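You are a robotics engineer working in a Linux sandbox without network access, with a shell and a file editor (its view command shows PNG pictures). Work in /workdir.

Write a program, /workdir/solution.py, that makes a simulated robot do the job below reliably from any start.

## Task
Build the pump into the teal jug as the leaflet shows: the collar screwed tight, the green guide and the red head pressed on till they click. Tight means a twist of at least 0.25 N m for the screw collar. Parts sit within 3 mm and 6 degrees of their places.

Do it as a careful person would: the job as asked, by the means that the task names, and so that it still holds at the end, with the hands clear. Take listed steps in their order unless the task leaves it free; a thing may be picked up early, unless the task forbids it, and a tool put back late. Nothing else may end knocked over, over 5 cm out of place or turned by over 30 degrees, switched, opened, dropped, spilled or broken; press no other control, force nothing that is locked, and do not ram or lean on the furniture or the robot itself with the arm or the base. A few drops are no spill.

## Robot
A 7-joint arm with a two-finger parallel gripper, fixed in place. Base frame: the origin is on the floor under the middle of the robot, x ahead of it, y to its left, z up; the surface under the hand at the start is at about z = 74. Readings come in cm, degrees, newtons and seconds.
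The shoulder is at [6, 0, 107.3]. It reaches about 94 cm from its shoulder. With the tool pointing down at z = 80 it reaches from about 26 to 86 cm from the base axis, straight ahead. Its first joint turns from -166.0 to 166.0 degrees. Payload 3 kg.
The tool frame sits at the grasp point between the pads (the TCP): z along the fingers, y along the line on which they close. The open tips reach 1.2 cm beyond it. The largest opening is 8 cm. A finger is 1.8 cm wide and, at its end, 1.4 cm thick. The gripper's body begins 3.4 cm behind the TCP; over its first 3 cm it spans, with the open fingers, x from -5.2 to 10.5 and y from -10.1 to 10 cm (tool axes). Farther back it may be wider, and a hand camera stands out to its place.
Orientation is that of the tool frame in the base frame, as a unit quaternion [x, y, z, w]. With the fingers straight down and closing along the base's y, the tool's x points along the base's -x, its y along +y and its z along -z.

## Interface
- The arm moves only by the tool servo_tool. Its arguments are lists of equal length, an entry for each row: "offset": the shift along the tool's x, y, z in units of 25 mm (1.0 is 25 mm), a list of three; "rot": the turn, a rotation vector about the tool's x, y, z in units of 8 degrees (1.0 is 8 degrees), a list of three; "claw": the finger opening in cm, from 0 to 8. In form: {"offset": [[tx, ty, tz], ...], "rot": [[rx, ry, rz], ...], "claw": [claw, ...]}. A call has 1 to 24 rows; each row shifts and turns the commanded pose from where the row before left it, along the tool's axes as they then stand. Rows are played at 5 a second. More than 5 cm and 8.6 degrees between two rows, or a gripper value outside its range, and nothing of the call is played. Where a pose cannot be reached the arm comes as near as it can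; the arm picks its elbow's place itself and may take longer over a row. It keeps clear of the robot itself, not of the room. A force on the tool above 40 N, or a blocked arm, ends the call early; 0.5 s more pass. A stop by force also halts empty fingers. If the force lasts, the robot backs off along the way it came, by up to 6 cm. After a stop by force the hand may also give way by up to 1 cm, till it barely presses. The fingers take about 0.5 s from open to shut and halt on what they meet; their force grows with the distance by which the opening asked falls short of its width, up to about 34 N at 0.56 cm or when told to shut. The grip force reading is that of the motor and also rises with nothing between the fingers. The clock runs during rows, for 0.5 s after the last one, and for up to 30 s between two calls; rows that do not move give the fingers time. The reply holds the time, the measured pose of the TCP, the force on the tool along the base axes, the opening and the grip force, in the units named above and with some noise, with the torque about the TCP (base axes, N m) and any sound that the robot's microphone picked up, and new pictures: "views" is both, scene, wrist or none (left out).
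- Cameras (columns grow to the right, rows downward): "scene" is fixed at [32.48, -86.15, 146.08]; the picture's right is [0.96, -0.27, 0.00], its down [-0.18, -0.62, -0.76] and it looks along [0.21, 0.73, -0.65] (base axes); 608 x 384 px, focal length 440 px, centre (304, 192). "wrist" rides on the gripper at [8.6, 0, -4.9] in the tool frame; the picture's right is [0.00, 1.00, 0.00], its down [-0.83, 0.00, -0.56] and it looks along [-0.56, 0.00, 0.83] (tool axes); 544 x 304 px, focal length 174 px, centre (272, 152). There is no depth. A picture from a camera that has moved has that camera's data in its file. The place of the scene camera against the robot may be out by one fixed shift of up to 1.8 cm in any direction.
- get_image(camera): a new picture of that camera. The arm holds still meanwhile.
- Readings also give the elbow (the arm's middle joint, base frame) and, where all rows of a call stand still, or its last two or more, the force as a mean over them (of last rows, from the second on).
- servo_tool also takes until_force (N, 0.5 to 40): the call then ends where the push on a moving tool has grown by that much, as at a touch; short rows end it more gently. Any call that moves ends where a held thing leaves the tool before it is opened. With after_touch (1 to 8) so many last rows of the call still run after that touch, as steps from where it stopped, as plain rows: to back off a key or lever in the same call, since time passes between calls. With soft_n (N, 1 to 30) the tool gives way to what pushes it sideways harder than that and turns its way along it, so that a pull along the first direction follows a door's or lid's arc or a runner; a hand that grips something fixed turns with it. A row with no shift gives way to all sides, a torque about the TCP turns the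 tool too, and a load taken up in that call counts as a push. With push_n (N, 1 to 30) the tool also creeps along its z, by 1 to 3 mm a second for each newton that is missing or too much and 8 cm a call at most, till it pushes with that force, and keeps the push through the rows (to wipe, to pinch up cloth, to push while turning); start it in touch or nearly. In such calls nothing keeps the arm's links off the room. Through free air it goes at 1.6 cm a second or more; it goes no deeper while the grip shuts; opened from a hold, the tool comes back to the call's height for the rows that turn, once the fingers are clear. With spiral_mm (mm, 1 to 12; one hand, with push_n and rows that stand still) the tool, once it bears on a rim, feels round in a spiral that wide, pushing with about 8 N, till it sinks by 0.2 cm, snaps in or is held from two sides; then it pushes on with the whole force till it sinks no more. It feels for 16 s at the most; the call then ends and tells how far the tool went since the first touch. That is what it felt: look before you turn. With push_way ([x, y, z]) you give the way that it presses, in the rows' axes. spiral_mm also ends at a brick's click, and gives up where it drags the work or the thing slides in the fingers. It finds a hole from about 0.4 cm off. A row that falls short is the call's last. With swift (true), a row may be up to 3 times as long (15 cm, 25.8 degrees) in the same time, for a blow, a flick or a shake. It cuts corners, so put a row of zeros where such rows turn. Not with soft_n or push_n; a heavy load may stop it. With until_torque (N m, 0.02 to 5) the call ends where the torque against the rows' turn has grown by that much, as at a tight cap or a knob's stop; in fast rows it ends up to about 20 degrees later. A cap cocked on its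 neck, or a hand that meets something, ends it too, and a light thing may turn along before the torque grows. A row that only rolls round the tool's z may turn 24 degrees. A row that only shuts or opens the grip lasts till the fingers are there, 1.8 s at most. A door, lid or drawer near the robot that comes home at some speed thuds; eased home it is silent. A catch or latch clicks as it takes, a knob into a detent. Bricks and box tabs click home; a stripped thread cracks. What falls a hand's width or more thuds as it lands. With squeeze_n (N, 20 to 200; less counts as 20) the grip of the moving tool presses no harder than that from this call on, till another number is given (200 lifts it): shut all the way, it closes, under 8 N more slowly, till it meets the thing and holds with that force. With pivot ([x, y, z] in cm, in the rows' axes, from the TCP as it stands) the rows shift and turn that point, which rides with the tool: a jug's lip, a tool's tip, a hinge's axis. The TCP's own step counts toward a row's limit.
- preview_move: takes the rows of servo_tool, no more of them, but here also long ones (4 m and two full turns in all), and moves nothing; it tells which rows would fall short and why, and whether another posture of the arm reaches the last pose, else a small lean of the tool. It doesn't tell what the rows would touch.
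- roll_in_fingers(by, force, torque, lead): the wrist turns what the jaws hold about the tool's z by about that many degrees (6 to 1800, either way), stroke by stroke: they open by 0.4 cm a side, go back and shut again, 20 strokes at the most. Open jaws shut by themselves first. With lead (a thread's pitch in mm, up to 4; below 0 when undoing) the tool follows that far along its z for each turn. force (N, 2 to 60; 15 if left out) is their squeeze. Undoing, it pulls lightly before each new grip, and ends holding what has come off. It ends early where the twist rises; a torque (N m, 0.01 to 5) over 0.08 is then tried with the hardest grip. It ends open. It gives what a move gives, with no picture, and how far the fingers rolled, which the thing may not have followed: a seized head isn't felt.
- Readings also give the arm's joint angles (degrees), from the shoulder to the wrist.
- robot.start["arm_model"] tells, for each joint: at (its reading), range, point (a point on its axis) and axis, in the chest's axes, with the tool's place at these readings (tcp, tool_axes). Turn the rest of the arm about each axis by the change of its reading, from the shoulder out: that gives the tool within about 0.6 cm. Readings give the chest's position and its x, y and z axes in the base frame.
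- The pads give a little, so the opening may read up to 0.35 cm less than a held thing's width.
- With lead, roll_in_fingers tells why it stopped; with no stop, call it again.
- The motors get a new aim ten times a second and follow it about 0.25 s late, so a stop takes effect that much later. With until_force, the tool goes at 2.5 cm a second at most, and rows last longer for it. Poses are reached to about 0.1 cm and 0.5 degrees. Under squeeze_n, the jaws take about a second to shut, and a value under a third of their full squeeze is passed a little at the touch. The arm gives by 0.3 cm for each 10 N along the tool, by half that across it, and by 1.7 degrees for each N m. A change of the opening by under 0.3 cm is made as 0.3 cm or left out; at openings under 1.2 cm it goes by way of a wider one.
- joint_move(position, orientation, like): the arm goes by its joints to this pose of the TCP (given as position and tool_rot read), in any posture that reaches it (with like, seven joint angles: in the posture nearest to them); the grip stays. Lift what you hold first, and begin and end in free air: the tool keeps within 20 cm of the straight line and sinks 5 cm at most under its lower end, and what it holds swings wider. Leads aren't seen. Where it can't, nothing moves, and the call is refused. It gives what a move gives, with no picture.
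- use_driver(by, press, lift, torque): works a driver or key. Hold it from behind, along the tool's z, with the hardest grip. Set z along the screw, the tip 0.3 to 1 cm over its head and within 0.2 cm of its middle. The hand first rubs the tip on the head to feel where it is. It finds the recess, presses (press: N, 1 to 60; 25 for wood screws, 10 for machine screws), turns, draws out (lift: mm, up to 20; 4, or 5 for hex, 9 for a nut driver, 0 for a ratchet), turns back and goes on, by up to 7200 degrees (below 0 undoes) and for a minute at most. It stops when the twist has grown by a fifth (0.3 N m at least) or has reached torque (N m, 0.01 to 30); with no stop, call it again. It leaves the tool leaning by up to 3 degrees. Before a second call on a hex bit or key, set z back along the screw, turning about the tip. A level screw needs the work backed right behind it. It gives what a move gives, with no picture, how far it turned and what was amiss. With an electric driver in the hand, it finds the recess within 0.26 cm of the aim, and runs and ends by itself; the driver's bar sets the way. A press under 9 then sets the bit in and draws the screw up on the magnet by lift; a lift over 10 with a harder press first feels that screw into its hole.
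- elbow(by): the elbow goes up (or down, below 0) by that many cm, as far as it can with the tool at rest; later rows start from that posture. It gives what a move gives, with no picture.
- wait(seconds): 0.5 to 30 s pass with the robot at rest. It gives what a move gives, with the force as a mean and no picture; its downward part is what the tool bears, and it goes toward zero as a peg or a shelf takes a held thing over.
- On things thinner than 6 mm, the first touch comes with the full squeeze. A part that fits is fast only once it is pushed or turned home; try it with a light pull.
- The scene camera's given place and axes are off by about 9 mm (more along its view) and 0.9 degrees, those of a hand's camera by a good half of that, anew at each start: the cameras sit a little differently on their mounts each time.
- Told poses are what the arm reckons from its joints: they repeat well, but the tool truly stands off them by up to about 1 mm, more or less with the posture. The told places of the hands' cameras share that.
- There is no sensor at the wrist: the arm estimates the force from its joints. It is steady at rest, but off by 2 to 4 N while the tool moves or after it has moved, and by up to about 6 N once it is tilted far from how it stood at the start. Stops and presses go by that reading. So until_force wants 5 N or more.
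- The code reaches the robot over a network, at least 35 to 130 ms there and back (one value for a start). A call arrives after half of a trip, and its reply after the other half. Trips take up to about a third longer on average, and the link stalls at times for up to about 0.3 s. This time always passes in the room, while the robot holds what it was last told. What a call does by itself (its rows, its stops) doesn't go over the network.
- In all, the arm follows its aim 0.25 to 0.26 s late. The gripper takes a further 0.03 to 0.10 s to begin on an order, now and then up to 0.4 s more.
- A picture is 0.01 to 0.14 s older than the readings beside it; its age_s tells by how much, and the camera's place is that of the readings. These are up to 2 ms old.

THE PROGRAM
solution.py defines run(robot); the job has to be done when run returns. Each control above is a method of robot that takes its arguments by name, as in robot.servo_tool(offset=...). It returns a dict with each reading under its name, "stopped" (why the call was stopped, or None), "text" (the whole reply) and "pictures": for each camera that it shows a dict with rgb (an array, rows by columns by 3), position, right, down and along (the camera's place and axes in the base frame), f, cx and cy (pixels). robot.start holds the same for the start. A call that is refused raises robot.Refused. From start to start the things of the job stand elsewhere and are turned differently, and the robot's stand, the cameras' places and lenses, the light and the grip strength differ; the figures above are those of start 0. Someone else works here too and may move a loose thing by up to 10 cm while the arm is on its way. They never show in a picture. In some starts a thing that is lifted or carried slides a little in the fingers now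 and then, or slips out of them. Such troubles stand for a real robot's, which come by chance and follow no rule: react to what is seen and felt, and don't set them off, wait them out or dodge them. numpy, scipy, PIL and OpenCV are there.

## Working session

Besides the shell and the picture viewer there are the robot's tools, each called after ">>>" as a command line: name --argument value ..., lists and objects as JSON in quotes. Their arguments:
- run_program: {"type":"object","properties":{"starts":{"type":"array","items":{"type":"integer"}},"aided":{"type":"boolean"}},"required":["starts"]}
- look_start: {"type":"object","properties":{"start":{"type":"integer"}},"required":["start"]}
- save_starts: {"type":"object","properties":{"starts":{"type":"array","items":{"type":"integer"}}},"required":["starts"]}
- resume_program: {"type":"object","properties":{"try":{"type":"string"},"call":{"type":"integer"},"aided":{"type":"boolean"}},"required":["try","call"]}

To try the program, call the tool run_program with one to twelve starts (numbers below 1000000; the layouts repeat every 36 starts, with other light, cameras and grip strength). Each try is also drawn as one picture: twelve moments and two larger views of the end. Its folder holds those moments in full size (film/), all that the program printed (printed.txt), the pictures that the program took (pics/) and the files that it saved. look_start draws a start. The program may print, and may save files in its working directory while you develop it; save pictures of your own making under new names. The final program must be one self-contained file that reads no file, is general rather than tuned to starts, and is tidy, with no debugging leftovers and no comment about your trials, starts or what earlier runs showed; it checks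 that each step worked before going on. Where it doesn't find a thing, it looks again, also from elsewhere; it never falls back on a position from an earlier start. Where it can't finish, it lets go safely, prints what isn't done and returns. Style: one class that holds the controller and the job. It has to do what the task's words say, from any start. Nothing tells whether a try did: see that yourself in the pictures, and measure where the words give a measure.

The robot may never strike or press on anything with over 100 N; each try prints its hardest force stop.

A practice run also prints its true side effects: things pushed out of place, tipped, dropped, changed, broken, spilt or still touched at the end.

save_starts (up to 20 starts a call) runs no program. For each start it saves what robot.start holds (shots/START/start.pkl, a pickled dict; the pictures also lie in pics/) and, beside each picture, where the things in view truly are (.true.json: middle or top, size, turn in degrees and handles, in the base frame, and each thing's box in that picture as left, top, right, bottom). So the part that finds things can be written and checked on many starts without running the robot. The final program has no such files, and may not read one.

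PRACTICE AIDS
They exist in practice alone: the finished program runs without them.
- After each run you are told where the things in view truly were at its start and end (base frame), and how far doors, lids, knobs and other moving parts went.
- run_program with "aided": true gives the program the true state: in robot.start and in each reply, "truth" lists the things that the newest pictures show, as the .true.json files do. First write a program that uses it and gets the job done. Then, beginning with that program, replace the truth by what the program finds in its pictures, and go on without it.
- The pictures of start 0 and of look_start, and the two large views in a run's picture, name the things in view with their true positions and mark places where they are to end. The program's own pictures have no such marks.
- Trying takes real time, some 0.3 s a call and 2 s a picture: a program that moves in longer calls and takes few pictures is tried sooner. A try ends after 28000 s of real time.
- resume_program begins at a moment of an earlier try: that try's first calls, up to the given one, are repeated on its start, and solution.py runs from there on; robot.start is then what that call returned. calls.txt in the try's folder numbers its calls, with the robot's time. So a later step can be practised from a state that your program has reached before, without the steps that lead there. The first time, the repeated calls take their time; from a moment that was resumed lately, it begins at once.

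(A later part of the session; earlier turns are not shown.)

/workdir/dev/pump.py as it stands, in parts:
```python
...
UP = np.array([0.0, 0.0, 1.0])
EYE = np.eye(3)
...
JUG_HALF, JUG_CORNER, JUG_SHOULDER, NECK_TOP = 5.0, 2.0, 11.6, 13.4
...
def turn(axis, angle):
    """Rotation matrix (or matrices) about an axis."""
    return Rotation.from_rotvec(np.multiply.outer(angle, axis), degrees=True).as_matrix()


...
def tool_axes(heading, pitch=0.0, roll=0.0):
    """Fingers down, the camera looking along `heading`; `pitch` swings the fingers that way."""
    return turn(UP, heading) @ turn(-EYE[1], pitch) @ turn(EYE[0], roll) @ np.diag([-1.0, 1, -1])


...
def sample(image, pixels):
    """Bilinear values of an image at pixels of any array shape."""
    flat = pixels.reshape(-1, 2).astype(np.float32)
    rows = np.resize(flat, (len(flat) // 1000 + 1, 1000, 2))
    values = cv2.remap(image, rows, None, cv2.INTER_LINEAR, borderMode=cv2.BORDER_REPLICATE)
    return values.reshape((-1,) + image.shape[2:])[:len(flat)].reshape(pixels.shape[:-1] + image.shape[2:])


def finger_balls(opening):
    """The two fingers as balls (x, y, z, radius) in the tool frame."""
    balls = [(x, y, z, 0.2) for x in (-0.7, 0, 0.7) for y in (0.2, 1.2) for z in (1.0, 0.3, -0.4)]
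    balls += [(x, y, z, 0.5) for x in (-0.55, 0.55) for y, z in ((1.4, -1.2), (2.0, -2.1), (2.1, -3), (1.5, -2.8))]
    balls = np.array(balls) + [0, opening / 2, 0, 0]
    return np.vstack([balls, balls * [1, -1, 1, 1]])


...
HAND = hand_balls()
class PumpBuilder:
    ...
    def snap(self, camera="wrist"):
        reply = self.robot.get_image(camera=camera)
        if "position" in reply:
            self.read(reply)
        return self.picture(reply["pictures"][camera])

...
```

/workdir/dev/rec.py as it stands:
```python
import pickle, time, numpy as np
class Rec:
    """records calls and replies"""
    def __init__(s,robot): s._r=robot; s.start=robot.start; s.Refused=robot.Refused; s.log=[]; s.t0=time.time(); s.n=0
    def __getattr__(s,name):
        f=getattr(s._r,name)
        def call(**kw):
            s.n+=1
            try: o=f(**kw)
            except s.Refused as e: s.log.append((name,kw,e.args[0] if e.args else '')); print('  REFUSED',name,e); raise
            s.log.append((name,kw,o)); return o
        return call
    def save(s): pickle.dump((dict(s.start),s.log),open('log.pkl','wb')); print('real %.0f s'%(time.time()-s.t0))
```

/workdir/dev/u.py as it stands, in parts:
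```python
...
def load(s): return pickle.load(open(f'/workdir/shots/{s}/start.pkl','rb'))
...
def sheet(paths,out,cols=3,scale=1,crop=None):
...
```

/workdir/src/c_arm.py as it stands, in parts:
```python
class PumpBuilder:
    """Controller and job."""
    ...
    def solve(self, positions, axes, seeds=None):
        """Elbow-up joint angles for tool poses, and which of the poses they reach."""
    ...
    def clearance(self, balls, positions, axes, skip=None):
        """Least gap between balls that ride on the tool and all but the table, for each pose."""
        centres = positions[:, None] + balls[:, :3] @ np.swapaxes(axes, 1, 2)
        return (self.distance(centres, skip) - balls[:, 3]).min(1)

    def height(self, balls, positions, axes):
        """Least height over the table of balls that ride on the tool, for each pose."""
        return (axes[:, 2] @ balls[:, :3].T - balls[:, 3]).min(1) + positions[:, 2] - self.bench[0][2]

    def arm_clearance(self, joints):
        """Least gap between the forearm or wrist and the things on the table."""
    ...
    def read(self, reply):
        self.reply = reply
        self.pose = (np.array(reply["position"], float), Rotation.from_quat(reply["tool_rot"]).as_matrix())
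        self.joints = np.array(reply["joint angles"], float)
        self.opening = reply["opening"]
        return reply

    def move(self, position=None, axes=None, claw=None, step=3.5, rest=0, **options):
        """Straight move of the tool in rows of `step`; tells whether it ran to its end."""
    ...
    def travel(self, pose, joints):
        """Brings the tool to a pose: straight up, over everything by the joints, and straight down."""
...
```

```bash
cd /workdir && cat > src/b_parts.py <<'E'


def tube(inner, outer, low, high):
    return [(inner, low), (outer, low), (outer, high), (inner, high)]


# Half sections (radius, height) of the round parts as they sit in the pump, counter-clockwise.
SECTIONS = {
    "neck": [(1.6, 10.0), (1.85, 10.0), (1.85, NECK_TOP), (1.6, NECK_TOP)],
    "seal": [(1.38, 0), (1.5, 0), (1.52, 1.2), (1.85, 1.2), (1.85, 1.5), (1.38, 1.5)],
    "barrel": [(0, 0), (0.41, 0), (0.41, 4.9), (1.275, 5.9), (1.275, 11.45), (1.86, 11.45), (1.86, 11.75),
               (1.275, 11.75), (1.275, 13.2), (1.1, 13.2), (1.1, 6.2), (0, 6.2)],
    "ball": [(0.65 * np.sin(a), 0.65 - 0.65 * np.cos(a)) for a in np.linspace(0, np.pi, 13)],
    "spring": tube(0.7, 0.92, 0, 4.0),
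    "piston": [(0, 0), (1.0, 0), (1.0, 0.95), (0.5, 0.95), (0.5, 6.9), (0.42, 7.0), (0, 7.0)],
    "collar": [(2.0, 0), (2.35, 0), (2.35, 2.0), (1.33, 2.0), (1.33, 1.7), (2.0, 1.7)],
    "guide": [(0.53, 0), (1.05, 0), (1.05, 0.8), (1.6, 0.8), (1.6, 1.7), (0.53, 1.7)],
    "ring": tube(0.65, 1.05, 0, 1.2),
    "head": [(0, 0), (1.4, 0), (1.4, 0.8), (1.8, 2.0), (1.2, 2.3), (0, 2.4)],
}
SECTIONS = {name: np.array(section, float) for name, section in SECTIONS.items()}
SPOUT = np.array([(x, 0, 1.75, 0.38) for x in np.arange(1.5, 5.4, 0.38)] + [(5.55, 0, 1.4, 0.38), (5.7, 0, 1.1, 0.38)])


def distance_table(section):
    """Signed distance from a half section, 40 cells to the cm, from 4 cm under it."""
    solid = np.zeros((860, 260), np.uint8)
    cv2.fillPoly(solid, [np.round((section + [0, 4]) * 40).astype(np.int32)], 1)
    return (cv2.distanceTransform(1 - solid, cv2.DIST_L2, 0) - cv2.distanceTransform(solid, cv2.DIST_L2, 0)) / 40


DISTANCES = {name: distance_table(section) for name, section in SECTIONS.items()}


def part_distance(name, pose, points):
    """Signed distance of points from a part (true up to 4 cm)."""
    p = (points - pose[0]) @ pose[1]
    distance = sample(DISTANCES[name], np.stack([np.hypot(p[..., 0], p[..., 1]), p[..., 2] + 4], -1) * 40)
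    if name == "head":
        for ball in SPOUT:
            distance = np.minimum(distance, np.linalg.norm(p - ball[:3], axis=-1) - ball[3])
    return distance


def part_balls(name, pose):
    """Balls that roughly fill a part."""
    radii, heights = SECTIONS[name].T
    balls = [(0, 0, z, radii[np.abs(heights - z) < 1.1].max(initial=0.4)) for z in np.arange(0.5, heights.max(), 1.0)]
    balls = np.vstack([balls, SPOUT]) if name == "head" else np.array(balls)
    return np.column_stack([balls[:, :3] @ pose[1].T + pose[0], balls[:, 3]])
E
cat src/a_head.py src/b_parts.py src/c_arm.py src/d_survey0.py > dev/pump.py
cat > dev/exp.py <<'E'
from pump import *
from rec import Rec
import pickle
from PIL import Image
np.set_printoptions(precision=2,suppress=True,linewidth=200)
TZ=73.93; N=np.array([61.934,9.849,TZ])
P=dict(ring=(55.844,-15.157),collar=(44.467,7.632),seal=(57.119,26.197),piston=(49.703,21.415),guide=(73.098,7.711),ball=(46.55,2.88),spring=(63.55,32.98),head=(61.88,-4.58))
def setup(robot):
    r=Rec(robot); st=pickle.load(open('/workdir/shots/10/start.pkl','rb')); st.update(robot.start); r.start=st
    b=PumpBuilder(r); b.bench=(N,EYE); b.claw=min(8,b.opening)
    for n,p in P.items(): b.parts[n]=(np.array([*p,TZ]),turn(UP,-173 if n=='head' else 0))
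    R=turn(UP,3.03)@turn(EYE[1],83.8); b.parts['barrel']=(np.array([43.175,31.258,75.264])-6.6*R[:,2],R)
    return r,b
def say(b,tag):
    o=b.reply; t=o['text']; extra=[l for l in t.split('\n') if not any(l.startswith(k) for k in('t:','position','tool_rot','wrist_force','moment','opening','grip_force','joint ang','elbow','chest','truth'))]
    print('%3d'%b.robot.n,tag,b.pose[0]-N,'F',np.array(o['wrist_force']),'M',np.array(o['moment']),'op',o['opening'],o['grip_force'],' | '.join(extra)[:330])
def shot(b,name):
    p=b.snap(); Image.fromarray(p.rgb.astype('uint8')).save(name+'.png'); pickle.dump(p,open(name+'.pkl','wb')); return p
def go(b,pos,axes):
    j,ok=b.solve(np.array([pos]),axes[None]); assert ok[0],('unreachable',pos); b.travel((np.array(pos),axes),j[0])
def best_heading(b,name,z,op,pref=0):
    hs=np.arange(-90,181,10.); ax=tool_axes(hs,0*hs); pos=np.tile(b.parts[name][0]+z*UP,(len(hs),1))
    g=b.clearance(np.vstack([HAND,finger_balls(op)]),pos,ax,skip=name); k=np.argmax(np.minimum(g,1.5)-abs(hs-pref)/500); print(name,'heading',hs[k],'gap %.2f'%g[k]); return hs[k]
def pick(b,name,z,w,sq=20,h=None):
    op=w+1.4; h=best_heading(b,name,z,op) if h is None else h; pos=b.parts[name][0]+z*UP; b.move(claw=op,rest=1)
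    go(b,pos+4*UP,tool_axes(h)); shot(b,name+'_0'); b.move(pos,step=1.5,rest=1); b.move(claw=0,squeeze_n=sq,rest=4); say(b,name+' gripped'); b.parts.pop(name)
    b.held=SimpleNamespace(name=name,pose=(np.array([0,0,z]),np.diag([-1.,1,-1]))); shot(b,name+'_1'); b.move(pos+5*UP,step=2); say(b,'lifted'); return h
def press(b,n,rows=10,**k):
    b.read(b.robot.servo_tool(offset=[[0,0,0]]*rows,rot=[[0,0,0]]*rows,claw=[b.claw]*rows,push_n=n,views='none',**k)); b.aim=b.pose; say(b,'press %g'%n)
def over(b,z,h): go(b,N+z*UP,tool_axes(h)); b.move(N+z*UP,tool_axes(h),rest=1)
E
cat > solution.py <<'E'
import sys
sys.path.insert(0,'/workdir/dev')
from exp import *
def run(robot):
    r,b=setup(robot)
    pick(b,'seal',2.0,3.7)
    over(b,12.2+2.0+2.5,0); shot(b,'seal_2')
    b.move(N+(12.2+2.0-.5)*UP,step=.3,until_force=6); say(b,'down'); shot(b,'seal_3')
    press(b,10); press(b,20); shot(b,'seal_4')
    b.move(claw=5,rest=2); b.held=None; b.move(b.aim[0]+4*UP); b.move(claw=1.9,rest=2); shot(b,'seal_5')
    b.move(N+(13.7+1.2-.6)*UP,step=.3,until_force=6); say(b,'touch'); press(b,15); press(b,28); b.move(b.aim[0]+4*UP); shot(b,'seal_6')
    # barrel
    p,R=b.parts['barrel']; op=4.6
    ax=tool_axes(183.03,26); pos=p+R[:,2]*10.3
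    print('gap',b.clearance(np.vstack([HAND,finger_balls(op)]),pos[None],ax[None],skip='barrel'),b.height(np.vstack([HAND,finger_balls(op)]),pos[None],ax[None]), R[:,2]@ax)
    b.move(claw=op); go(b,pos+4*UP,ax); shot(b,'barrel_0'); b.move(pos,step=1.5,rest=1); b.move(claw=0,squeeze_n=40,rest=4); say(b,'barrel gripped'); b.parts.pop('barrel')
    b.held=SimpleNamespace(name='barrel',pose=((p-pos)@ax,ax.T@R)); shot(b,'barrel_1'); b.move(pos+15*UP,step=2); say(b,'lifted'); shot(b,'barrel_2')
E
```

```text
(no output)
```

>>> run_program --starts '[10]' --aided true

```text
start 10: the program ran to its end; ended at 60 s after 38 calls; force stops 0; side effects: pp barrel is still touched; picture: runs/012_start10/film.png
truly, at the start (base frame, cm): neck seal middle [57.0, 26.3, 74.7], turned 136.0 degrees; pump barrel middle [42.9, 31.4, 75.3], turned 90.0 degrees; valve ball middle [46.4, 3.0, 74.6], turned 7.0 degrees; pump spring middle [63.4, 33.1, 76.0], turned 124.0 degrees; pump piston middle [49.5, 21.6, 77.5], turned 104.0 degrees; dose ring middle [55.7, -15.0, 74.6], turned -119.0 degrees; screw collar middle [44.3, 7.7, 75.0], turned 167.0 degrees; stem guide middle [73.0, 7.9, 74.8], turned -101.0 degrees; pump head middle [59.7, -4.7, 75.2], turned -173.0 degrees; teal quart jug middle [61.8, 10.0, 81.0], turned -90.0 degrees
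truly, at the end (base frame, cm): pump barrel middle [42.9, 31.3, 90.3], turned 89.0 degrees; pump piston middle [49.5, 21.6, 77.5], turned 104.0 degrees; screw collar middle [44.3, 7.7, 75.0], turned 167.0 degrees
seal heading -20.0 gap 1.83
  7 seal gripped [-4.76 16.45  2.03] F [0.9 1.9 1. ] M [-0.11  0.2   0.02] op 3.63 17.6 mean force: [0.62, 1.77, 1.21] | joints allow a turn about the tool's z of: [110.0, -300.0]
  9 lifted [-4.79 16.42  7.06] F [-1.3  2.2 -1.3] M [-0.16 -0.15  0.14] op 3.63 17.4 joints allow a turn about the tool's z of: [110.0, -290.0]
 15 down [-0.06 -0.05 15.  ] F [ 1.   1.6 -1. ] M [-0.03  0.39  0.29] op 3.63 17.2 joints allow a turn about the tool's z of: [150.0, -250.0] | stopped in row 7: the force on the tool changed by as much as was asked; the commanded pose now lies on the row's line, as far along as the tool got
 17 press 10 [ 0.07 -0.04 14.86] F [-1.8  2.2  9.9] M [-0.21  0.39  0.26] op 3.63 17.4 mean force: [-1.64, 1.85, 9.06] | joints allow a turn about the tool's z of: [150.0, -250.0]
 18 press 20 [ 0.14 -0.02 14.73] F [-4.   0.  21.3] M [-0.09  0.38  0.25] op 3.63 17.2 mean force: [-3.5, 0.64, 18.61] | joints allow a turn about the tool's z of: [150.0, -250.0]
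 24 touch [-0.   -0.03 15.65] F [1.1 1.7 1.5] M [0.   0.35 0.04] op 2.0 0.1 joints allow a turn about the tool's z of: [150.0, -250.0] | stopped in row 9: the force on the tool changed by as much as was asked; the commanded pose now lies on the row's line, as far along as the tool got
 25 press 15 [-0.04  0.   15.02] F [-5.2  0.2 13.9] M [0.12 0.11 0.03] op 2.0 0.0 mean force: [-4.1, 1.01, 11.86] | joints allow a turn about the tool's z of: [150.0, -250.0]
 26 press 28 [-0.05 -0.01 15.01] F [-11.2  -1.   28.5] M [0.12 0.21 0.02] op 2.0 0.0 mean force: [-10.72, -0.89, 27.25] | joints allow a turn about the tool's z of: [150.0, -260.0]
gap [-0.28] [0.33] [ 0.85  0.   -0.53]
 35 barrel gripped [-15.2   21.66   1.73] F [0.5 0.9 1.9] M [0.15 0.3  0.16] op 2.48 37.8 mean force: [0.56, 0.93, 1.85] | joints allow a turn about the tool's z of: [310.0, -90.0]
 37 lifted [-15.14  21.58  16.72] F [-0.5  2.3 -0.3] M [-0.1   0.11  0.23] op 2.48 38.2 joints allow a turn about the tool's z of: [300.0, -50.0]
```

```bash
cd /workdir/dev && cat > sh.py <<'E'
import sys,glob
from u import *
d=sorted(glob.glob('/workdir/runs/'+sys.argv[1]+'*'))[-1]
names=sys.argv[2].split(',')
ps=[p for n in names for p in sorted(glob.glob(f'{d}/{n}*.png'))]
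print([p.split('/')[-1] for p in ps])
crop=tuple(map(int,sys.argv[3].split(','))) if len(sys.argv)>3 else (152,124,392,304)
ims=[(255*(np.array(Image.open(p).convert('RGB').crop(crop))/255.)**.7).astype('uint8') for p in ps]
sheet(ims,'m.png',cols=int(sys.argv[5]) if len(sys.argv)>5 else 4,scale=float(sys.argv[4]) if len(sys.argv)>4 else 1.6)
E
python sh.py 012 seal,barrel
```

```text
['seal_0.png', 'seal_1.png', 'seal_2.png', 'seal_3.png', 'seal_4.png', 'seal_5.png', 'seal_6.png', 'barrel_0.png', 'barrel_1.png', 'barrel_2.png']
```

View /workdir/dev/m.png

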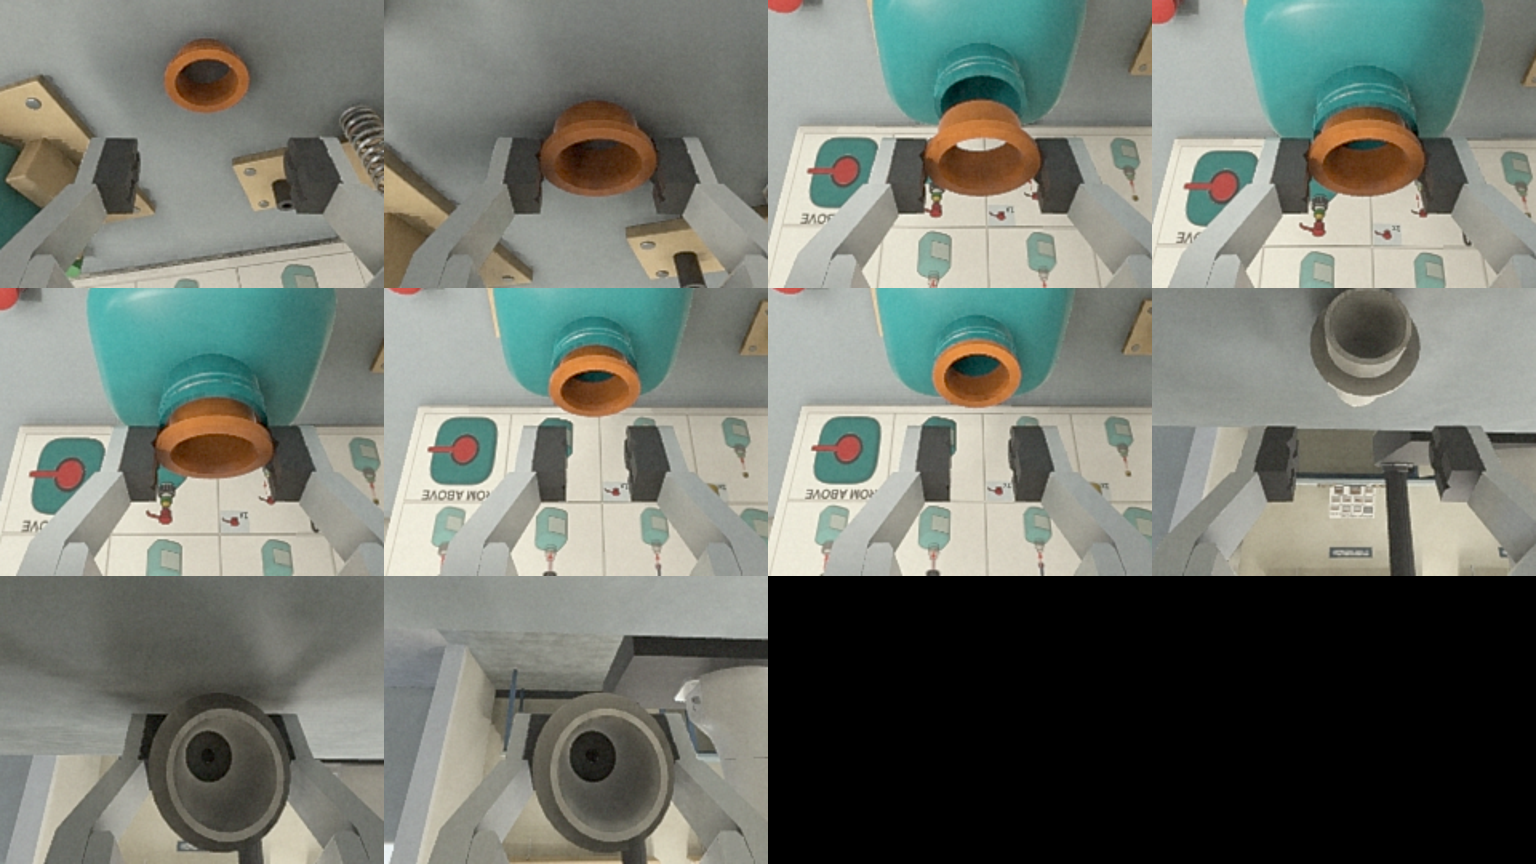

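```bash
cd /workdir && cat > solution.py <<'E'
import sys
sys.path.insert(0,'/workdir/dev')
from exp import *
def run(robot):
    r,b=setup(robot); b.claw=0; b.parts.pop('seal'); p,R=b.parts.pop('barrel')
    ax=tool_axes(183.03,26); pos=p+R[:,2]*10.3; hp,hR=(p-pos)@ax,ax.T@R
    b.held=SimpleNamespace(name='barrel',pose=(hp,hR)); b.stack=[(1.9,13.7)]
    up=hR[:,2]; pitch=np.degrees(np.arctan2(up[0],-up[2]))
    for sg in(1,-1):
        for h in range(-180,180,30):
            A=tool_axes(h,sg*pitch)
            if (A@up)[2]>.99:
                j,ok=b.solve(np.array([N+28*UP]),A[None]); j2,ok2=b.solve(np.array([N+15*UP]),A[None])
                g=[b.clearance(np.vstack([HAND,finger_balls(3.2)]),np.array([N+z*UP]),A[None])[0] for z in (14,15,16)]
                print(h,sg*pitch,ok,ok2,b.arm_clearance(j2),np.array(g),j[0])
                if h==0: B=A
    tip=lambda z:N+z*UP-B@hp
    go(b,tip(15.5),B); shot(b,'barrel_3')
    b.move(tip(10),step=1.5,until_force=8); say(b,'in'); b.move(tip(5.2),step=1,until_force=8); say(b,'in'); shot(b,'barrel_4')
    b.move(claw=4.2,rest=4); say(b,'let go'); shot(b,'barrel_5'); b.held=None; b.move(b.aim[0]+5*UP); b.stack=[(1.9,14),(1.3,15.5)]
    b.move(claw=1.4); over(b,20,0); shot(b,'barrel_6')
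    b.move(N+(15.45+1.2-.6)*UP,step=.3,until_force=6); say(b,'touch'); press(b,15); press(b,25); b.move(b.aim[0]+4*UP); shot(b,'barrel_7')
    pick(b,'ball',1.35,1.3); over(b,17.2,0); shot(b,'ball_2'); b.move(claw=2.2,rest=4); say(b,'drop'); b.held=None; b.move(b.aim[0]+8*UP+[8.6,0,0]); shot(b,'ball_3')
    pick(b,'spring',4.1,1.85); over(b,15.45+4.1+1,0); shot(b,'spring_2'); b.move(N+17.1*UP,step=.4,until_force=6); say(b,'down'); b.move(claw=2.6,rest=4); say(b,'drop'); b.held=None; b.move(b.aim[0]+8*UP+[8.6,0,0]); shot(b,'spring_3')
    pick(b,'piston',6.0,1.0); over(b,15.45+6+1,0); shot(b,'piston_2'); b.move(N+17*UP,step=.3,until_force=6); say(b,'down'); shot(b,'piston_3'); b.move(claw=2.6,rest=4); say(b,'drop'); b.held=None; b.move(b.aim[0]+4*UP); shot(b,'piston_4')
E
```

```text
(no output)
```

>>> resume_program --try "012_start10" --call 38 --aided true

```text
start 10: the program ran to its end; ended at 150 s after 72 calls; force stops 0; side effects: none; picture: runs/013_start10/film.png
truly, at the start (base frame, cm): neck seal middle [57.0, 26.3, 74.7], turned 136.0 degrees; pump barrel middle [42.9, 31.4, 75.3], turned 90.0 degrees; valve ball middle [46.4, 3.0, 74.6], turned 7.0 degrees; pump spring middle [63.4, 33.1, 76.0], turned 124.0 degrees; pump piston middle [49.5, 21.6, 77.5], turned 104.0 degrees; dose ring middle [55.7, -15.0, 74.6], turned -119.0 degrees; screw collar middle [44.3, 7.7, 75.0], turned 167.0 degrees; stem guide middle [73.0, 7.9, 74.8], turned -101.0 degrees; pump head middle [59.7, -4.7, 75.2], turned -173.0 degrees; teal quart jug middle [61.8, 10.0, 81.0], turned -90.0 degrees
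truly, at the end (base frame, cm): neck seal middle [61.8, 10.0, 86.9], turned 158.0 degrees; pump barrel middle [63.4, 29.4, 75.5], turned -89.0 degrees; pump piston middle [61.8, 10.0, 82.9], turned 104.0 degrees; dose ring middle [55.7, -15.0, 74.6], turned -119.0 degrees; screw collar middle [44.3, 7.7, 75.0], turned 167.0 degrees; stem guide middle [73.0, 7.9, 74.8], turned -101.0 degrees; pump head middle [59.7, -4.7, 75.2], turned -173.0 degrees; teal quart jug middle [61.7, 10.0, 81.0], turned -90.0 degrees; pump leaflet middle [88.3, 11.9, 87.3], turned -90.0 degrees
42] op 4.14 0.0 mean force: [-1.62, 1.45, -1.13] | joints allow a turn about the tool's z of: [120.0, -240.0]
 17 touch [ 0.08  0.03 16.04] F [-0.4  0.5  3. ] M [ 0.03  0.16 -0.05] op 1.37 0.0 joints allow a turn about the tool's z of: [150.0, -250.0]
 18 press 15 [ 0.06  0.01 15.02] F [-3.9  1.5 14.5] M [-0.15  0.28 -0.01] op 1.37 0.1 mean force: [-2.59, 1.67, 10.55] | joints allow a turn about the tool's z of: [150.0, -250.0]
 19 press 25 [ 0.05  0.01 15.02] F [-8.3  0.9 24.7] M [-0.13  0.31 -0.04] op 1.37 0.1 mean force: [-8.07, 0.9, 24.32] | joints allow a turn about the tool's z of: [150.0, -260.0]
ball heading -40.0 gap 1.36
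 28 ball gripped [-15.32  -6.99   1.35] F [-0.7  1.7  1.3] M [-0.07 -0.04  0.02] op 1.15 16.8 mean force: [-0.72, 1.75, 1.33] | joints allow a turn about the tool's z of: [120.0, -300.0]
 30 lifted [-15.41  -7.     6.31] F [-0.2  0.1 -1.5] M [ 0.05  0.16 -0.09] op 1.15 17.2 joints allow a turn about the tool's z of: [120.0, -300.0]
 36 drop [-0.   -0.07 17.22] F [-1.3  1.6  2.2] M [-0.1   0.09  0.2 ] op 2.26 0.0 mean force: [-1.28, 1.58, 2.18] | joints allow a turn about the tool's z of: [140.0, -250.0] | heard: thud
spring heading 10.0 gap 0.50
 44 spring gripped [ 1.57 23.11  4.14] F [-0.4  2.8  3.2] M [-0.3   0.24  0.27] op 1.85 18.3 mean force: [-0.31, 2.81, 3.23] | joints allow a turn about the tool's z of: [130.0, -260.0]
 46 lifted [ 1.59 23.14  9.14] F [ 0.8  0.4 -0.3] M [0.26 0.26 0.15] op 1.85 18.1 joints allow a turn about the tool's z of: [130.0, -260.0]
 52 down [-0.02  0.12 17.13] F [-1.1  1.4  2.9] M [0.   0.11 0.31] op 1.85 18.7 joints allow a turn about the tool's z of: [140.0, -250.0]
 53 drop [-0.02  0.13 17.14] F [-1.1  1.3  2.9] M [0.02 0.11 0.34] op 2.66 0.0 mean force: [-1.09, 1.38, 2.91] | joints allow a turn about the tool's z of: [140.0, -250.0]
piston heading 0.0 gap 4.90
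 60 piston gripped [-12.23  11.5    5.99] F [1.7 2.7 2.1] M [-0.11  0.22  0.37] op 1.04 21.7 mean force: [1.73, 2.73, 2.22] | joints allow a turn about the tool's z of: [140.0, -280.0]
 62 lifted [-12.26  11.51  10.95] F [0.3 1.6 0. ] M [-0.08  0.2   0.15] op 1.04 21.9 joints allow a turn about the tool's z of: [100.0, -280.0]
 68 down [-0.04  0.1  17.01] F [-0.9  0.6  1.5] M [0.06 0.13 0.21] op 1.04 21.8 joints allow a turn about the tool's z of: [140.0, -250.0]
 70 drop [-0.04  0.1  17.02] F [-1.5  0.8  1.9] M [-0.02  0.04  0.21] op 2.63 0.1 mean force: [-1.51, 0.76, 1.91] | joints allow a turn about the tool's z of: [140.0, -250.0]
```

```bash
cd /workdir/dev && head -18 ../runs/013_start10/printed.txt | cut -c1-260; python sh.py 013 barrel 0,0,544,304 0.9 3
```

```text
-180 -57.800000000000004 [False] [False] [5.1] [-0.35 -0.03  0.97] [  92.48   22.25  -84.53  150.3   -11.31  -27.   -147.12]
-150 -57.800000000000004 [False] [False] [5.1] [-0.35 -0.03  0.97] [ -67.6    22.6    68.16  147.34  -28.67  -27.   -188.93]
-120 -57.800000000000004 [ True] [False] [5.1] [-0.35 -0.03  0.97] [ -3.17   1.91   4.03 133.38  84.66  46.74  55.93]
-90 -57.800000000000004 [ True] [ True] [5.1] [-0.35 -0.03  0.97] [ -9.27  12.3    3.96 118.61  60.91  72.75  52.12]
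-60 -57.800000000000004 [ True] [ True] [5.1] [-0.35 -0.03  0.97] [-9.25 25.88  4.62 97.03 42.62 96.13 44.63]
-30 -57.800000000000004 [ True] [ True] [5.1] [-0.35 -0.03  0.97] [ -3.29  40.13   3.74  72.19  26.62 118.23  32.28]
0 -57.800000000000004 [ True] [ True] [5.1] [-0.35 -0.03  0.97] [  6.29  52.32   1.26  49.53   7.75 135.43  10.16]
30 -57.800000000000004 [ True] [ True] [5.1] [-0.35 -0.03  0.97] [ 17.2   48.96  -2.31  55.88 -14.8  130.92 -19.06]
60 -57.800000000000004 [ True] [ True] [4.56] [-0.35 -0.03  0.97] [ 25.75  35.41  -4.2   80.65 -31.97 111.06 -37.19]
90 -57.800000000000004 [ True] [ True] [5.1] [-0.35 -0.03  0.97] [ 30.03  21.21  -4.58 104.71 -48.3   88.47 -47.53]
120 -57.800000000000004 [ True] [ True] [4.45] [-0.35 -0.03  0.97] [ 27.65   8.3   -3.58 124.52 -68.03  64.49 -53.92]
150 -57.800000000000004 [False] [False] [5.1] [-0.35 -0.03  0.97] [ 103.13   51.03  -83.75  143.9    24.26   -2.38 -136.69]
  5 in [ 0.05 -0.08 20.31] F [-1.9  2.2  0.9] M [ 0.11 -0.02  0.64] op 0.0 29.8 joints allow a turn about the tool's z of: [120.0, -240.0]
  6 in [ 0.03 -0.02 15.54] F [-1.6  1.5 -1.1] M [0.09 0.21 0.42] op 0.0 29.4 joints allow a turn about the tool's z of: [120.0, -240.0]
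  8 let go [ 0.03 -0.01 15.55] F [-1.6  1.5 -1.1] M [0.09 0.21 0.42] op 4.14 0.0 mean force: [-1.62, 1.45, -1.13] | joints allow a turn about the tool's z of: [120.0, -240.0]
 17 touch [ 0.08  0.03 16.04] F [-0.4  0.5  3. ] M [ 0.03  0.16 -0.05] op 1.37 0.0 joints allow a turn about the tool's z of: [150.0, -250.0]
 18 press 15 [ 0.06  0.01 15.02] F [-3.9  1.5 14.5] M [-0.15  0.28 -0.01] op 1.37 0.1 mean force: [-2.59, 1.67, 10.55] | joints allow a turn about the tool's z of: [150.0, -250.0]
 19 press 25 [ 0.05  0.01 15.02] F [-8.3  0.9 24.7] M [-0.13  0.31 -0.04] op 1.37 0.1 mean force: [-8.07, 0.9, 24.32] | joints allow a turn about the tool's z of: [150.0, -260.0]
['barrel_3.png', 'barrel_4.png', 'barrel_5.png', 'barrel_6.png', 'barrel_7.png']
```

View /workdir/dev/m.png

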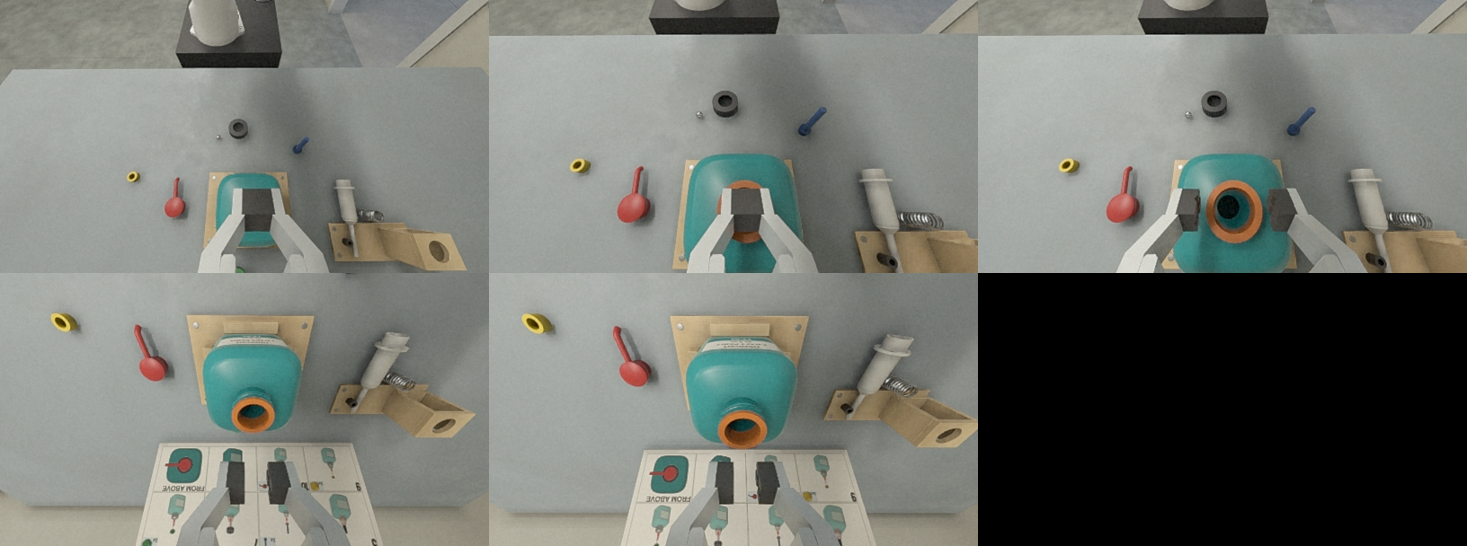

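```bash
cd /workdir/runs/013_start10 && sed -n 34,46p calls.txt; ls film; ls . 
```

```text
34 55.6 s servo_tool
35 57.3 s servo_tool
36 57.4 s get_image
37 59.6 s servo_tool
38 59.7 s get_image
39 61.5 s servo_tool
40 66.1 s joint_move
41 66.8 s servo_tool
42 66.9 s get_image
43 69.7 s servo_tool
44 72.2 s servo_tool
45 72.2 s get_image
46 74.1 s servo_tool
00_0s.png
01_12s.png
02_24s.png
03_39s.png
04_52s.png
05_66s.png
06_80s.png
07_90s.png
08_103s.png
09_123s.png
10_138s.png
11_150s.png
ball_0.pkl
ball_0.png
ball_1.pkl
ball_1.png
ball_2.pkl
ball_2.png
ball_3.pkl
ball_3.png
barrel_3.pkl
barrel_3.png
barrel_4.pkl
barrel_4.png
barrel_5.pkl
barrel_5.png
barrel_6.pkl
barrel_6.png
barrel_7.pkl
barrel_7.png
calls.txt
film
film.png
pics
piston_0.pkl
piston_0.png
piston_1.pkl
piston_1.png
piston_2.pkl
piston_2.png
piston_3.pkl
piston_3.png
piston_4.pkl
piston_4.png
printed.txt
solution.py
spring_0.pkl
spring_0.png
spring_1.pkl
spring_1.png
spring_2.pkl
spring_2.png
spring_3.pkl
spring_3.png
```

View /workdir/runs/013_start10/film.png

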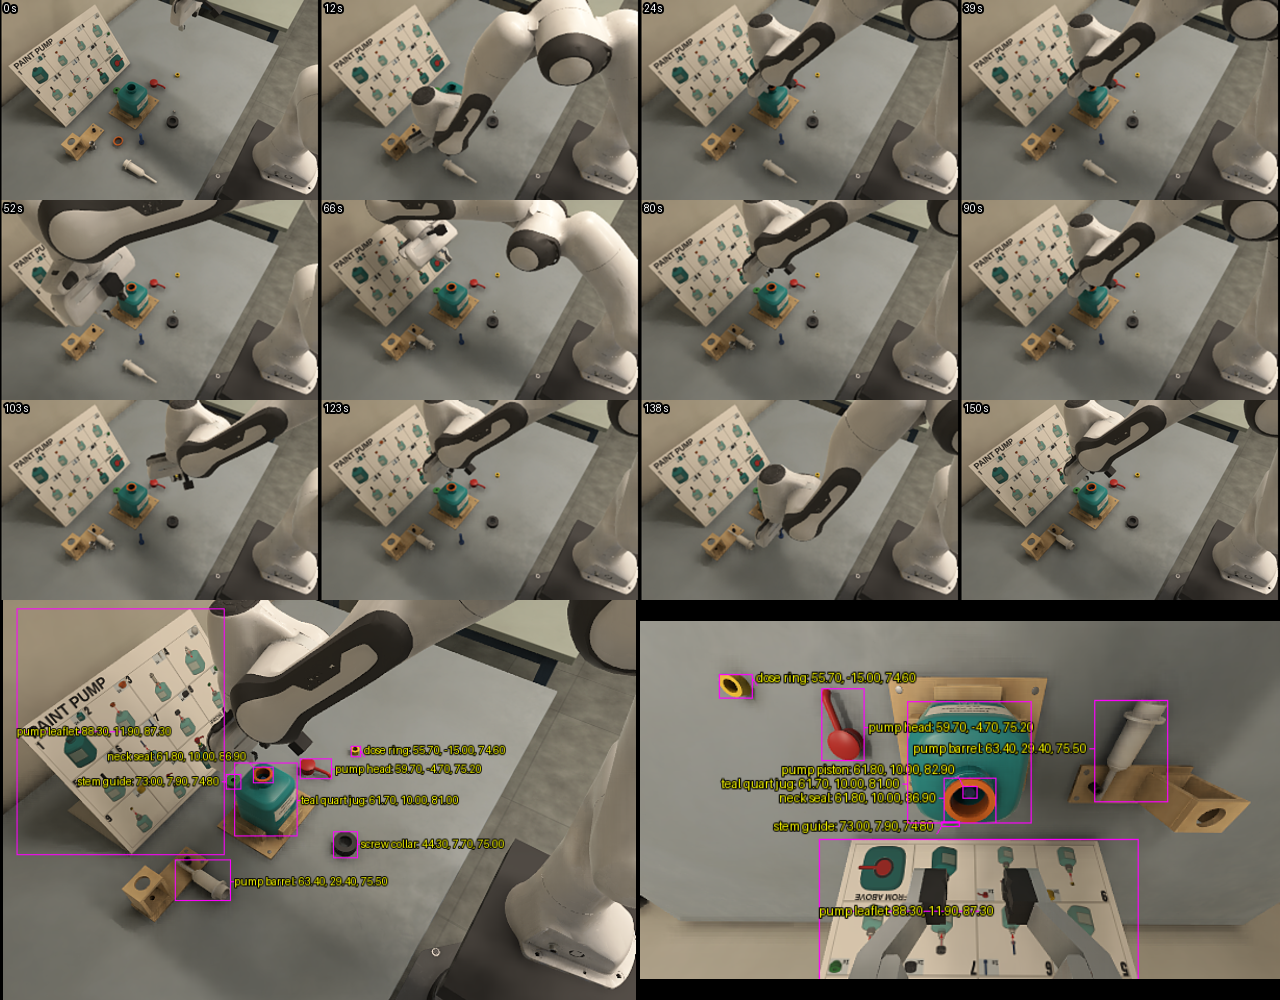

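```bash
cd /workdir && cat > solution.py <<'E'
import sys
sys.path.insert(0,'/workdir/dev')
from exp import *
def run(robot):
    r,b=setup(robot); b.claw=0; b.parts.pop('seal'); p,R=b.parts.pop('barrel')
    ax=tool_axes(183.03,26); pos=p+R[:,2]*10.3; hp,hR=(p-pos)@ax,ax.T@R
    b.held=SimpleNamespace(name='barrel',pose=(hp,hR)); b.stack=[(1.9,13.7)]
    B=tool_axes(0,-57.8)
    tip=lambda z:N+z*UP-B@hp
    go(b,tip(15.5),B)
    for n,k,o in r.log: print(n,str(k)[:200],'\n',o['text'][:900])
    print(b.snap('scene') and [t for t in r.log[-1][2]['truth'] if 'barrel' in t['name']])
E
```

```text
(no output)
```

>>> resume_program --try "012_start10" --call 38 --aided true

```text
start 10: the program ran to its end; ended at 67 s after 4 calls; force stops 0; side effects: pp barrel is still touched; picture: runs/014_start10/film.png
truly, at the start (base frame, cm): neck seal middle [57.0, 26.3, 74.7], turned 136.0 degrees; pump barrel middle [42.9, 31.4, 75.3], turned 90.0 degrees; valve ball middle [46.4, 3.0, 74.6], turned 7.0 degrees; pump spring middle [63.4, 33.1, 76.0], turned 124.0 degrees; pump piston middle [49.5, 21.6, 77.5], turned 104.0 degrees; dose ring middle [55.7, -15.0, 74.6], turned -119.0 degrees; screw collar middle [44.3, 7.7, 75.0], turned 167.0 degrees; stem guide middle [73.0, 7.9, 74.8], turned -101.0 degrees; pump head middle [59.7, -4.7, 75.2], turned -173.0 degrees; teal quart jug middle [61.8, 10.0, 81.0], turned -90.0 degrees
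truly, at the end (base frame, cm): neck seal middle [61.8, 10.0, 87.0], turned 158.0 degrees; pump barrel middle [62.0, 9.9, 96.0], turned -121.0 degrees; pump spring middle [63.4, 33.1, 76.0], turned 124.0 degrees; pump piston middle [49.5, 21.6, 77.5], turned 104.0 degrees; dose ring middle [55.7, -15.0, 74.6], turned -119.0 degrees; screw collar middle [44.3, 7.7, 75.0], turned 167.0 degrees; stem guide middle [73.0, 7.9, 74.8], turned -101.0 degrees; pump head middle [59.7, -4.7, 75.2], turned -173.0 degrees; teal quart jug middle [61.7, 10.0, 81.0], turned -90.0 degrees; pump leaflet middle [88.3, 11.9, 87.3], turned -90.0 degrees
servo_tool {'offset': [[-0.4996205359373905, -0.007215064618337011, -1.0190938440164314], [-0.4996205359373905, -0.007215064618337011, -1.0190938440164314], [-0.4996205359373905, -0.007215064618337011, -1.019093 
 t: 61.2
position: [46.78, 31.49, 102.09]
tool_rot: [0.974, 0.026, -0.226, 0.003]
wrist_force: [0.3, 0.5, -1.5]
moment: [0.06, 0.29, 0.26]
opening: 2.48
grip_force: 37.9
joint angles: [29.8, 10.6, 3.2, 110.4, 12.6, 82.0, -154.3]
elbow: [17.8, 7.31, 136.8]
joints allow a turn about the tool's z of: [270.0, -50.0]
chest position: [0.0, -0.0, 107.3]
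chest axes: [[1.0, 0.0, -0.0001], [0.0, 1.0, 0.0], [0.0001, 0.0, 1.0]]
joint_move {'position': [61.93399999999998, 9.84900000000001, 102.0], 'like': [6.281162357223528, 52.31803660559782, 1.2725286606430024, 49.43056583804804, 7.756880738622558, 135.52689917745332, 10.1783310764305 
 t: 66.3
position: [61.93, 9.84, 102.0]
tool_rot: [-0.001, 0.875, -0.002, -0.484]
wrist_force: [0.5, 2.2, -2.3]
moment: [-0.02, 0.37, 0.34]
opening: 2.48
grip_force: 38.6
joint angles: [6.8, 52.5, 0.3, 49.0, 8.1, 135.8, 9.8]
elbow: [35.89, 3.61, 120.0]
chest position: [0.0, -0.01, 107.3]
chest axes: [[1.0, -0.0001, 0.0], [0.0001, 1.0, 0.0], [0.0, 0.0, 1.0]]
servo_tool {'offset': [[-0.7700169395311031, 0.005893383845759982, 0.4811639022848628]], 'rot': [[-0.03200457633758251, -0.012215390644507995, -0.0013049904414380576]], 'views': 'none', 'claw': [0]} 
 t: 67.0
position: [61.92, 9.85, 99.76]
tool_rot: [0.001, 0.876, 0.002, -0.483]
wrist_force: [-3.2, 2.6, -3.0]
moment: [0.13, 0.33, 0.44]
opening: 2.48
grip_force: 37.8
joint angles: [6.8, 52.4, 0.3, 52.5, 8.1, 132.4, 9.4]
elbow: [35.89, 3.61, 120.0]
joints allow a turn about the tool's z of: [120.0, -250.0]
chest position: [0.0, -0.0, 107.3]
chest axes: [[1.0, 0.0, 0.0], [0.0, 1.0, 0.0], [0.0, 0.0, 1.0]]
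[{'name': 'pump barrel', 'centre': [62.0, 9.9, 96.0], 'size': [3.7, 3.7, 13.2], 'yaw': -121.0, 'tilt': 0, 'foot_top_z': [89.4, 102.6]}]
```

```bash
cd /workdir && tail -3 runs/014_start10/calls.txt && cat > solution.py <<'E'
import sys
sys.path.insert(0,'/workdir/dev')
from exp import *
def run(robot):
    r,b=setup(robot); b.claw=0; b.parts.pop('seal'); p,R=b.parts.pop('barrel')
    ax=tool_axes(183.03,26); pos=p+R[:,2]*10.3; hp,hR=(p-pos)@ax,ax.T@R
    b.held=SimpleNamespace(name='barrel',pose=(hp,hR)); b.stack=[(1.9,13.7)]
    B=tool_axes(0,-57.8)
    tip=lambda z:N+z*UP-B@hp
    shot(b,'barrel_3')
    b.move(tip(10),B,step=1.5,until_force=8); say(b,'in'); b.move(tip(5.2),B,step=1,until_force=8); say(b,'in'); shot(b,'barrel_4')
    b.move(claw=4.2,rest=4); say(b,'let go'); shot(b,'barrel_5'); b.held=None; b.move(b.aim[0]+5*UP); b.stack=[(1.9,14),(1.3,15.5)]
    b.move(claw=1.4); over(b,20,0); shot(b,'barrel_6')
    b.move(N+(15.45+1.2-.6)*UP,step=.3,until_force=6); say(b,'touch'); press(b,15); press(b,25); b.move(b.aim[0]+4*UP); shot(b,'barrel_7')
    pick(b,'ball',1.35,1.3); over(b,17.2,0); shot(b,'ball_2'); b.move(claw=2.2,rest=4); say(b,'drop'); b.held=None; b.move(b.aim[0]+8*UP+[8.6,0,0]); shot(b,'ball_3')
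    pick(b,'spring',4.1,1.85); over(b,15.45+4.1+1,0); shot(b,'spring_2'); b.move(N+17.1*UP,step=.4,until_force=6); say(b,'down'); b.move(claw=2.6,rest=4); say(b,'drop'); b.held=None; b.move(b.aim[0]+8*UP+[8.6,0,0]); shot(b,'spring_3')
    pick(b,'piston',6.0,1.0); over(b,15.45+6+1,0); shot(b,'piston_2'); b.move(N+17*UP,step=.3,until_force=6); say(b,'down'); shot(b,'piston_3'); b.move(claw=2.6,rest=4); say(b,'drop'); b.held=None; b.move(b.aim[0]+4*UP); shot(b,'piston_4')
    for t in r.log[-1][2]['truth']: print(t['name'],t['centre'],t['tilt'],t['foot_top_z'])
E
sed -i "s/'chest','truth'))/'chest','truth','joints allow','mean force'))/" dev/exp.py
```

```text
40 66.3 s joint_move
41 67.0 s servo_tool
42 67.1 s get_image
```

>>> resume_program --try "014_start10" --call 41 --aided true

```text
start 10: the program ran to its end; ended at 148 s after 68 calls; force stops 0; side effects: none; picture: runs/015_start10/film.png
truly, at the start (base frame, cm): neck seal middle [57.0, 26.3, 74.7], turned 136.0 degrees; pump barrel middle [42.9, 31.4, 75.3], turned 90.0 degrees; valve ball middle [46.4, 3.0, 74.6], turned 7.0 degrees; pump spring middle [63.4, 33.1, 76.0], turned 124.0 degrees; pump piston middle [49.5, 21.6, 77.5], turned 104.0 degrees; dose ring middle [55.7, -15.0, 74.6], turned -119.0 degrees; screw collar middle [44.3, 7.7, 75.0], turned 167.0 degrees; stem guide middle [73.0, 7.9, 74.8], turned -101.0 degrees; pump head middle [59.7, -4.7, 75.2], turned -173.0 degrees; teal quart jug middle [61.8, 10.0, 81.0], turned -90.0 degrees
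truly, at the end (base frame, cm): pump barrel middle [61.9, 9.9, 82.8], turned -125.0 degrees; pump piston middle [61.9, 9.9, 92.5], turned 103.0 degrees; dose ring middle [55.7, -15.0, 74.6], turned -119.0 degrees; screw collar middle [44.3, 7.7, 75.0], turned 167.0 degrees; stem guide middle [73.0, 7.9, 74.8], turned -101.0 degrees; pump head middle [59.7, -4.7, 75.2], turned -173.0 degrees; teal quart jug middle [61.9, 10.0, 81.0], turned -90.0 degrees; pump leaflet middle [88.3, 11.9, 87.3], turned -90.0 degrees
  2 in [ 0.12 -0.03 20.25] F [-1.3  3.3  0.2] M [-0.07  0.17  0.6 ] op 2.48 37.5 
  3 in [ 0.04  0.   15.48] F [-1.4  1.  -1.2] M [0.21 0.35 0.29] op 2.48 37.9 
  5 let go [ 0.04  0.   15.49] F [-1.   0.8 -1. ] M [0.2  0.34 0.27] op 4.18 0.1 
 14 touch [ 0.07 -0.08 16.7 ] F [-0.2  1.4  3. ] M [0.02 0.09 0.04] op 1.37 0.0 stopped in row 14: the force on the tool changed by as much as was asked; the commanded pose now lies on the row's line, as far along as the tool got
 15 press 15 [ 0.08 -0.07 16.69] F [-4.8  0.6 14.9] M [0.   0.16 0.04] op 1.37 0.0 
 16 press 25 [ 0.08 -0.07 16.68] F [-8.9  0.  25.1] M [-0.02  0.23  0.03] op 1.37 0.0 
ball heading -40.0 gap 1.36
 24 ball gripped [-15.35  -6.97   1.42] F [-0.4  2.6  0.9] M [-0.17  0.04  0.05] op 1.15 16.9 
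 26 lifted [-15.46  -6.96   6.33] F [-0.2  1.7  0.4] M [-0.18  0.03  0.09] op 1.15 17.4 
 32 drop [-0.03 -0.02 17.22] F [-0.8 -0.1  3.6] M [ 0.13 -0.01  0.16] op 2.26 0.1 
spring heading 10.0 gap 0.50
 40 spring gripped [ 1.71 23.14  4.17] F [-1.2 -0.4  1.4] M [ 0.26 -0.05  0.09] op 1.81 17.6 
 42 lifted [ 1.64 23.1   9.17] F [0.2 0.9 0.2] M [-0.08  0.09  0.18] op 1.81 18.0 
 48 down [ 0.05  0.04 17.08] F [-1.   1.5  4. ] M [-0.17  0.05  0.05] op 1.81 16.5 
 49 drop [ 0.05  0.04 17.08] F [-1.1  1.5  3.9] M [-0.17  0.03  0.06] op 2.63 0.0 
piston heading 0.0 gap 4.90
 56 piston gripped [-12.17  11.57   6.  ] F [0.9 1.7 2.3] M [0.   0.12 0.15] op 1.04 21.9 
 58 lifted [-12.21  11.54  11.03] F [-1.   1.   0.5] M [0.07 0.14 0.12] op 1.04 22.1 
 64 down [ 0.11 -0.09 20.99] F [0.7 3.1 2.6] M [-0.14  0.15  0.17] op 1.04 21.2 stopped in row 7: the force on the tool changed by as much as was asked; the commanded pose now lies on the row's line, as far along as the tool got
 66 drop [ 0.12 -0.1  21.  ] F [0.5 2.9 2.8] M [-0.17  0.18  0.17] op 2.63 0.0 
pump barrel [61.9, 9.9, 82.8] 0 [76.2, 89.4]
pump piston [61.9, 9.9, 92.5] 1 [89.0, 96.0]
dose ring [55.7, -15.0, 74.6] 0 [74.0, 75.2]
screw collar [44.3, 7.7, 75.0] 0 [74.0, 76.0]
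stem guide [73.0, 7.9, 74.8] 0 [74.0, 75.7]
pump head [59.7, -4.7, 75.2] 0 [74.0, 76.4]
teal quart jug [61.9, 10.0, 81.0] 0 [74.6, 87.4]
pump leaflet [88.3, 11.9, 87.3] 0 [74.0, 100.5]
```

```bash
cd /workdir/dev && python sh.py 015 barrel_[357],ball_[013],spring,piston_[234] 152,84,392,304 1.25 5
```

```text
['barrel_3.png', 'barrel_5.png', 'barrel_7.png', 'ball_0.png', 'ball_1.png', 'ball_3.png', 'spring_0.png', 'spring_1.png', 'spring_2.png', 'spring_3.png', 'piston_2.png', 'piston_3.png', 'piston_4.png']
```

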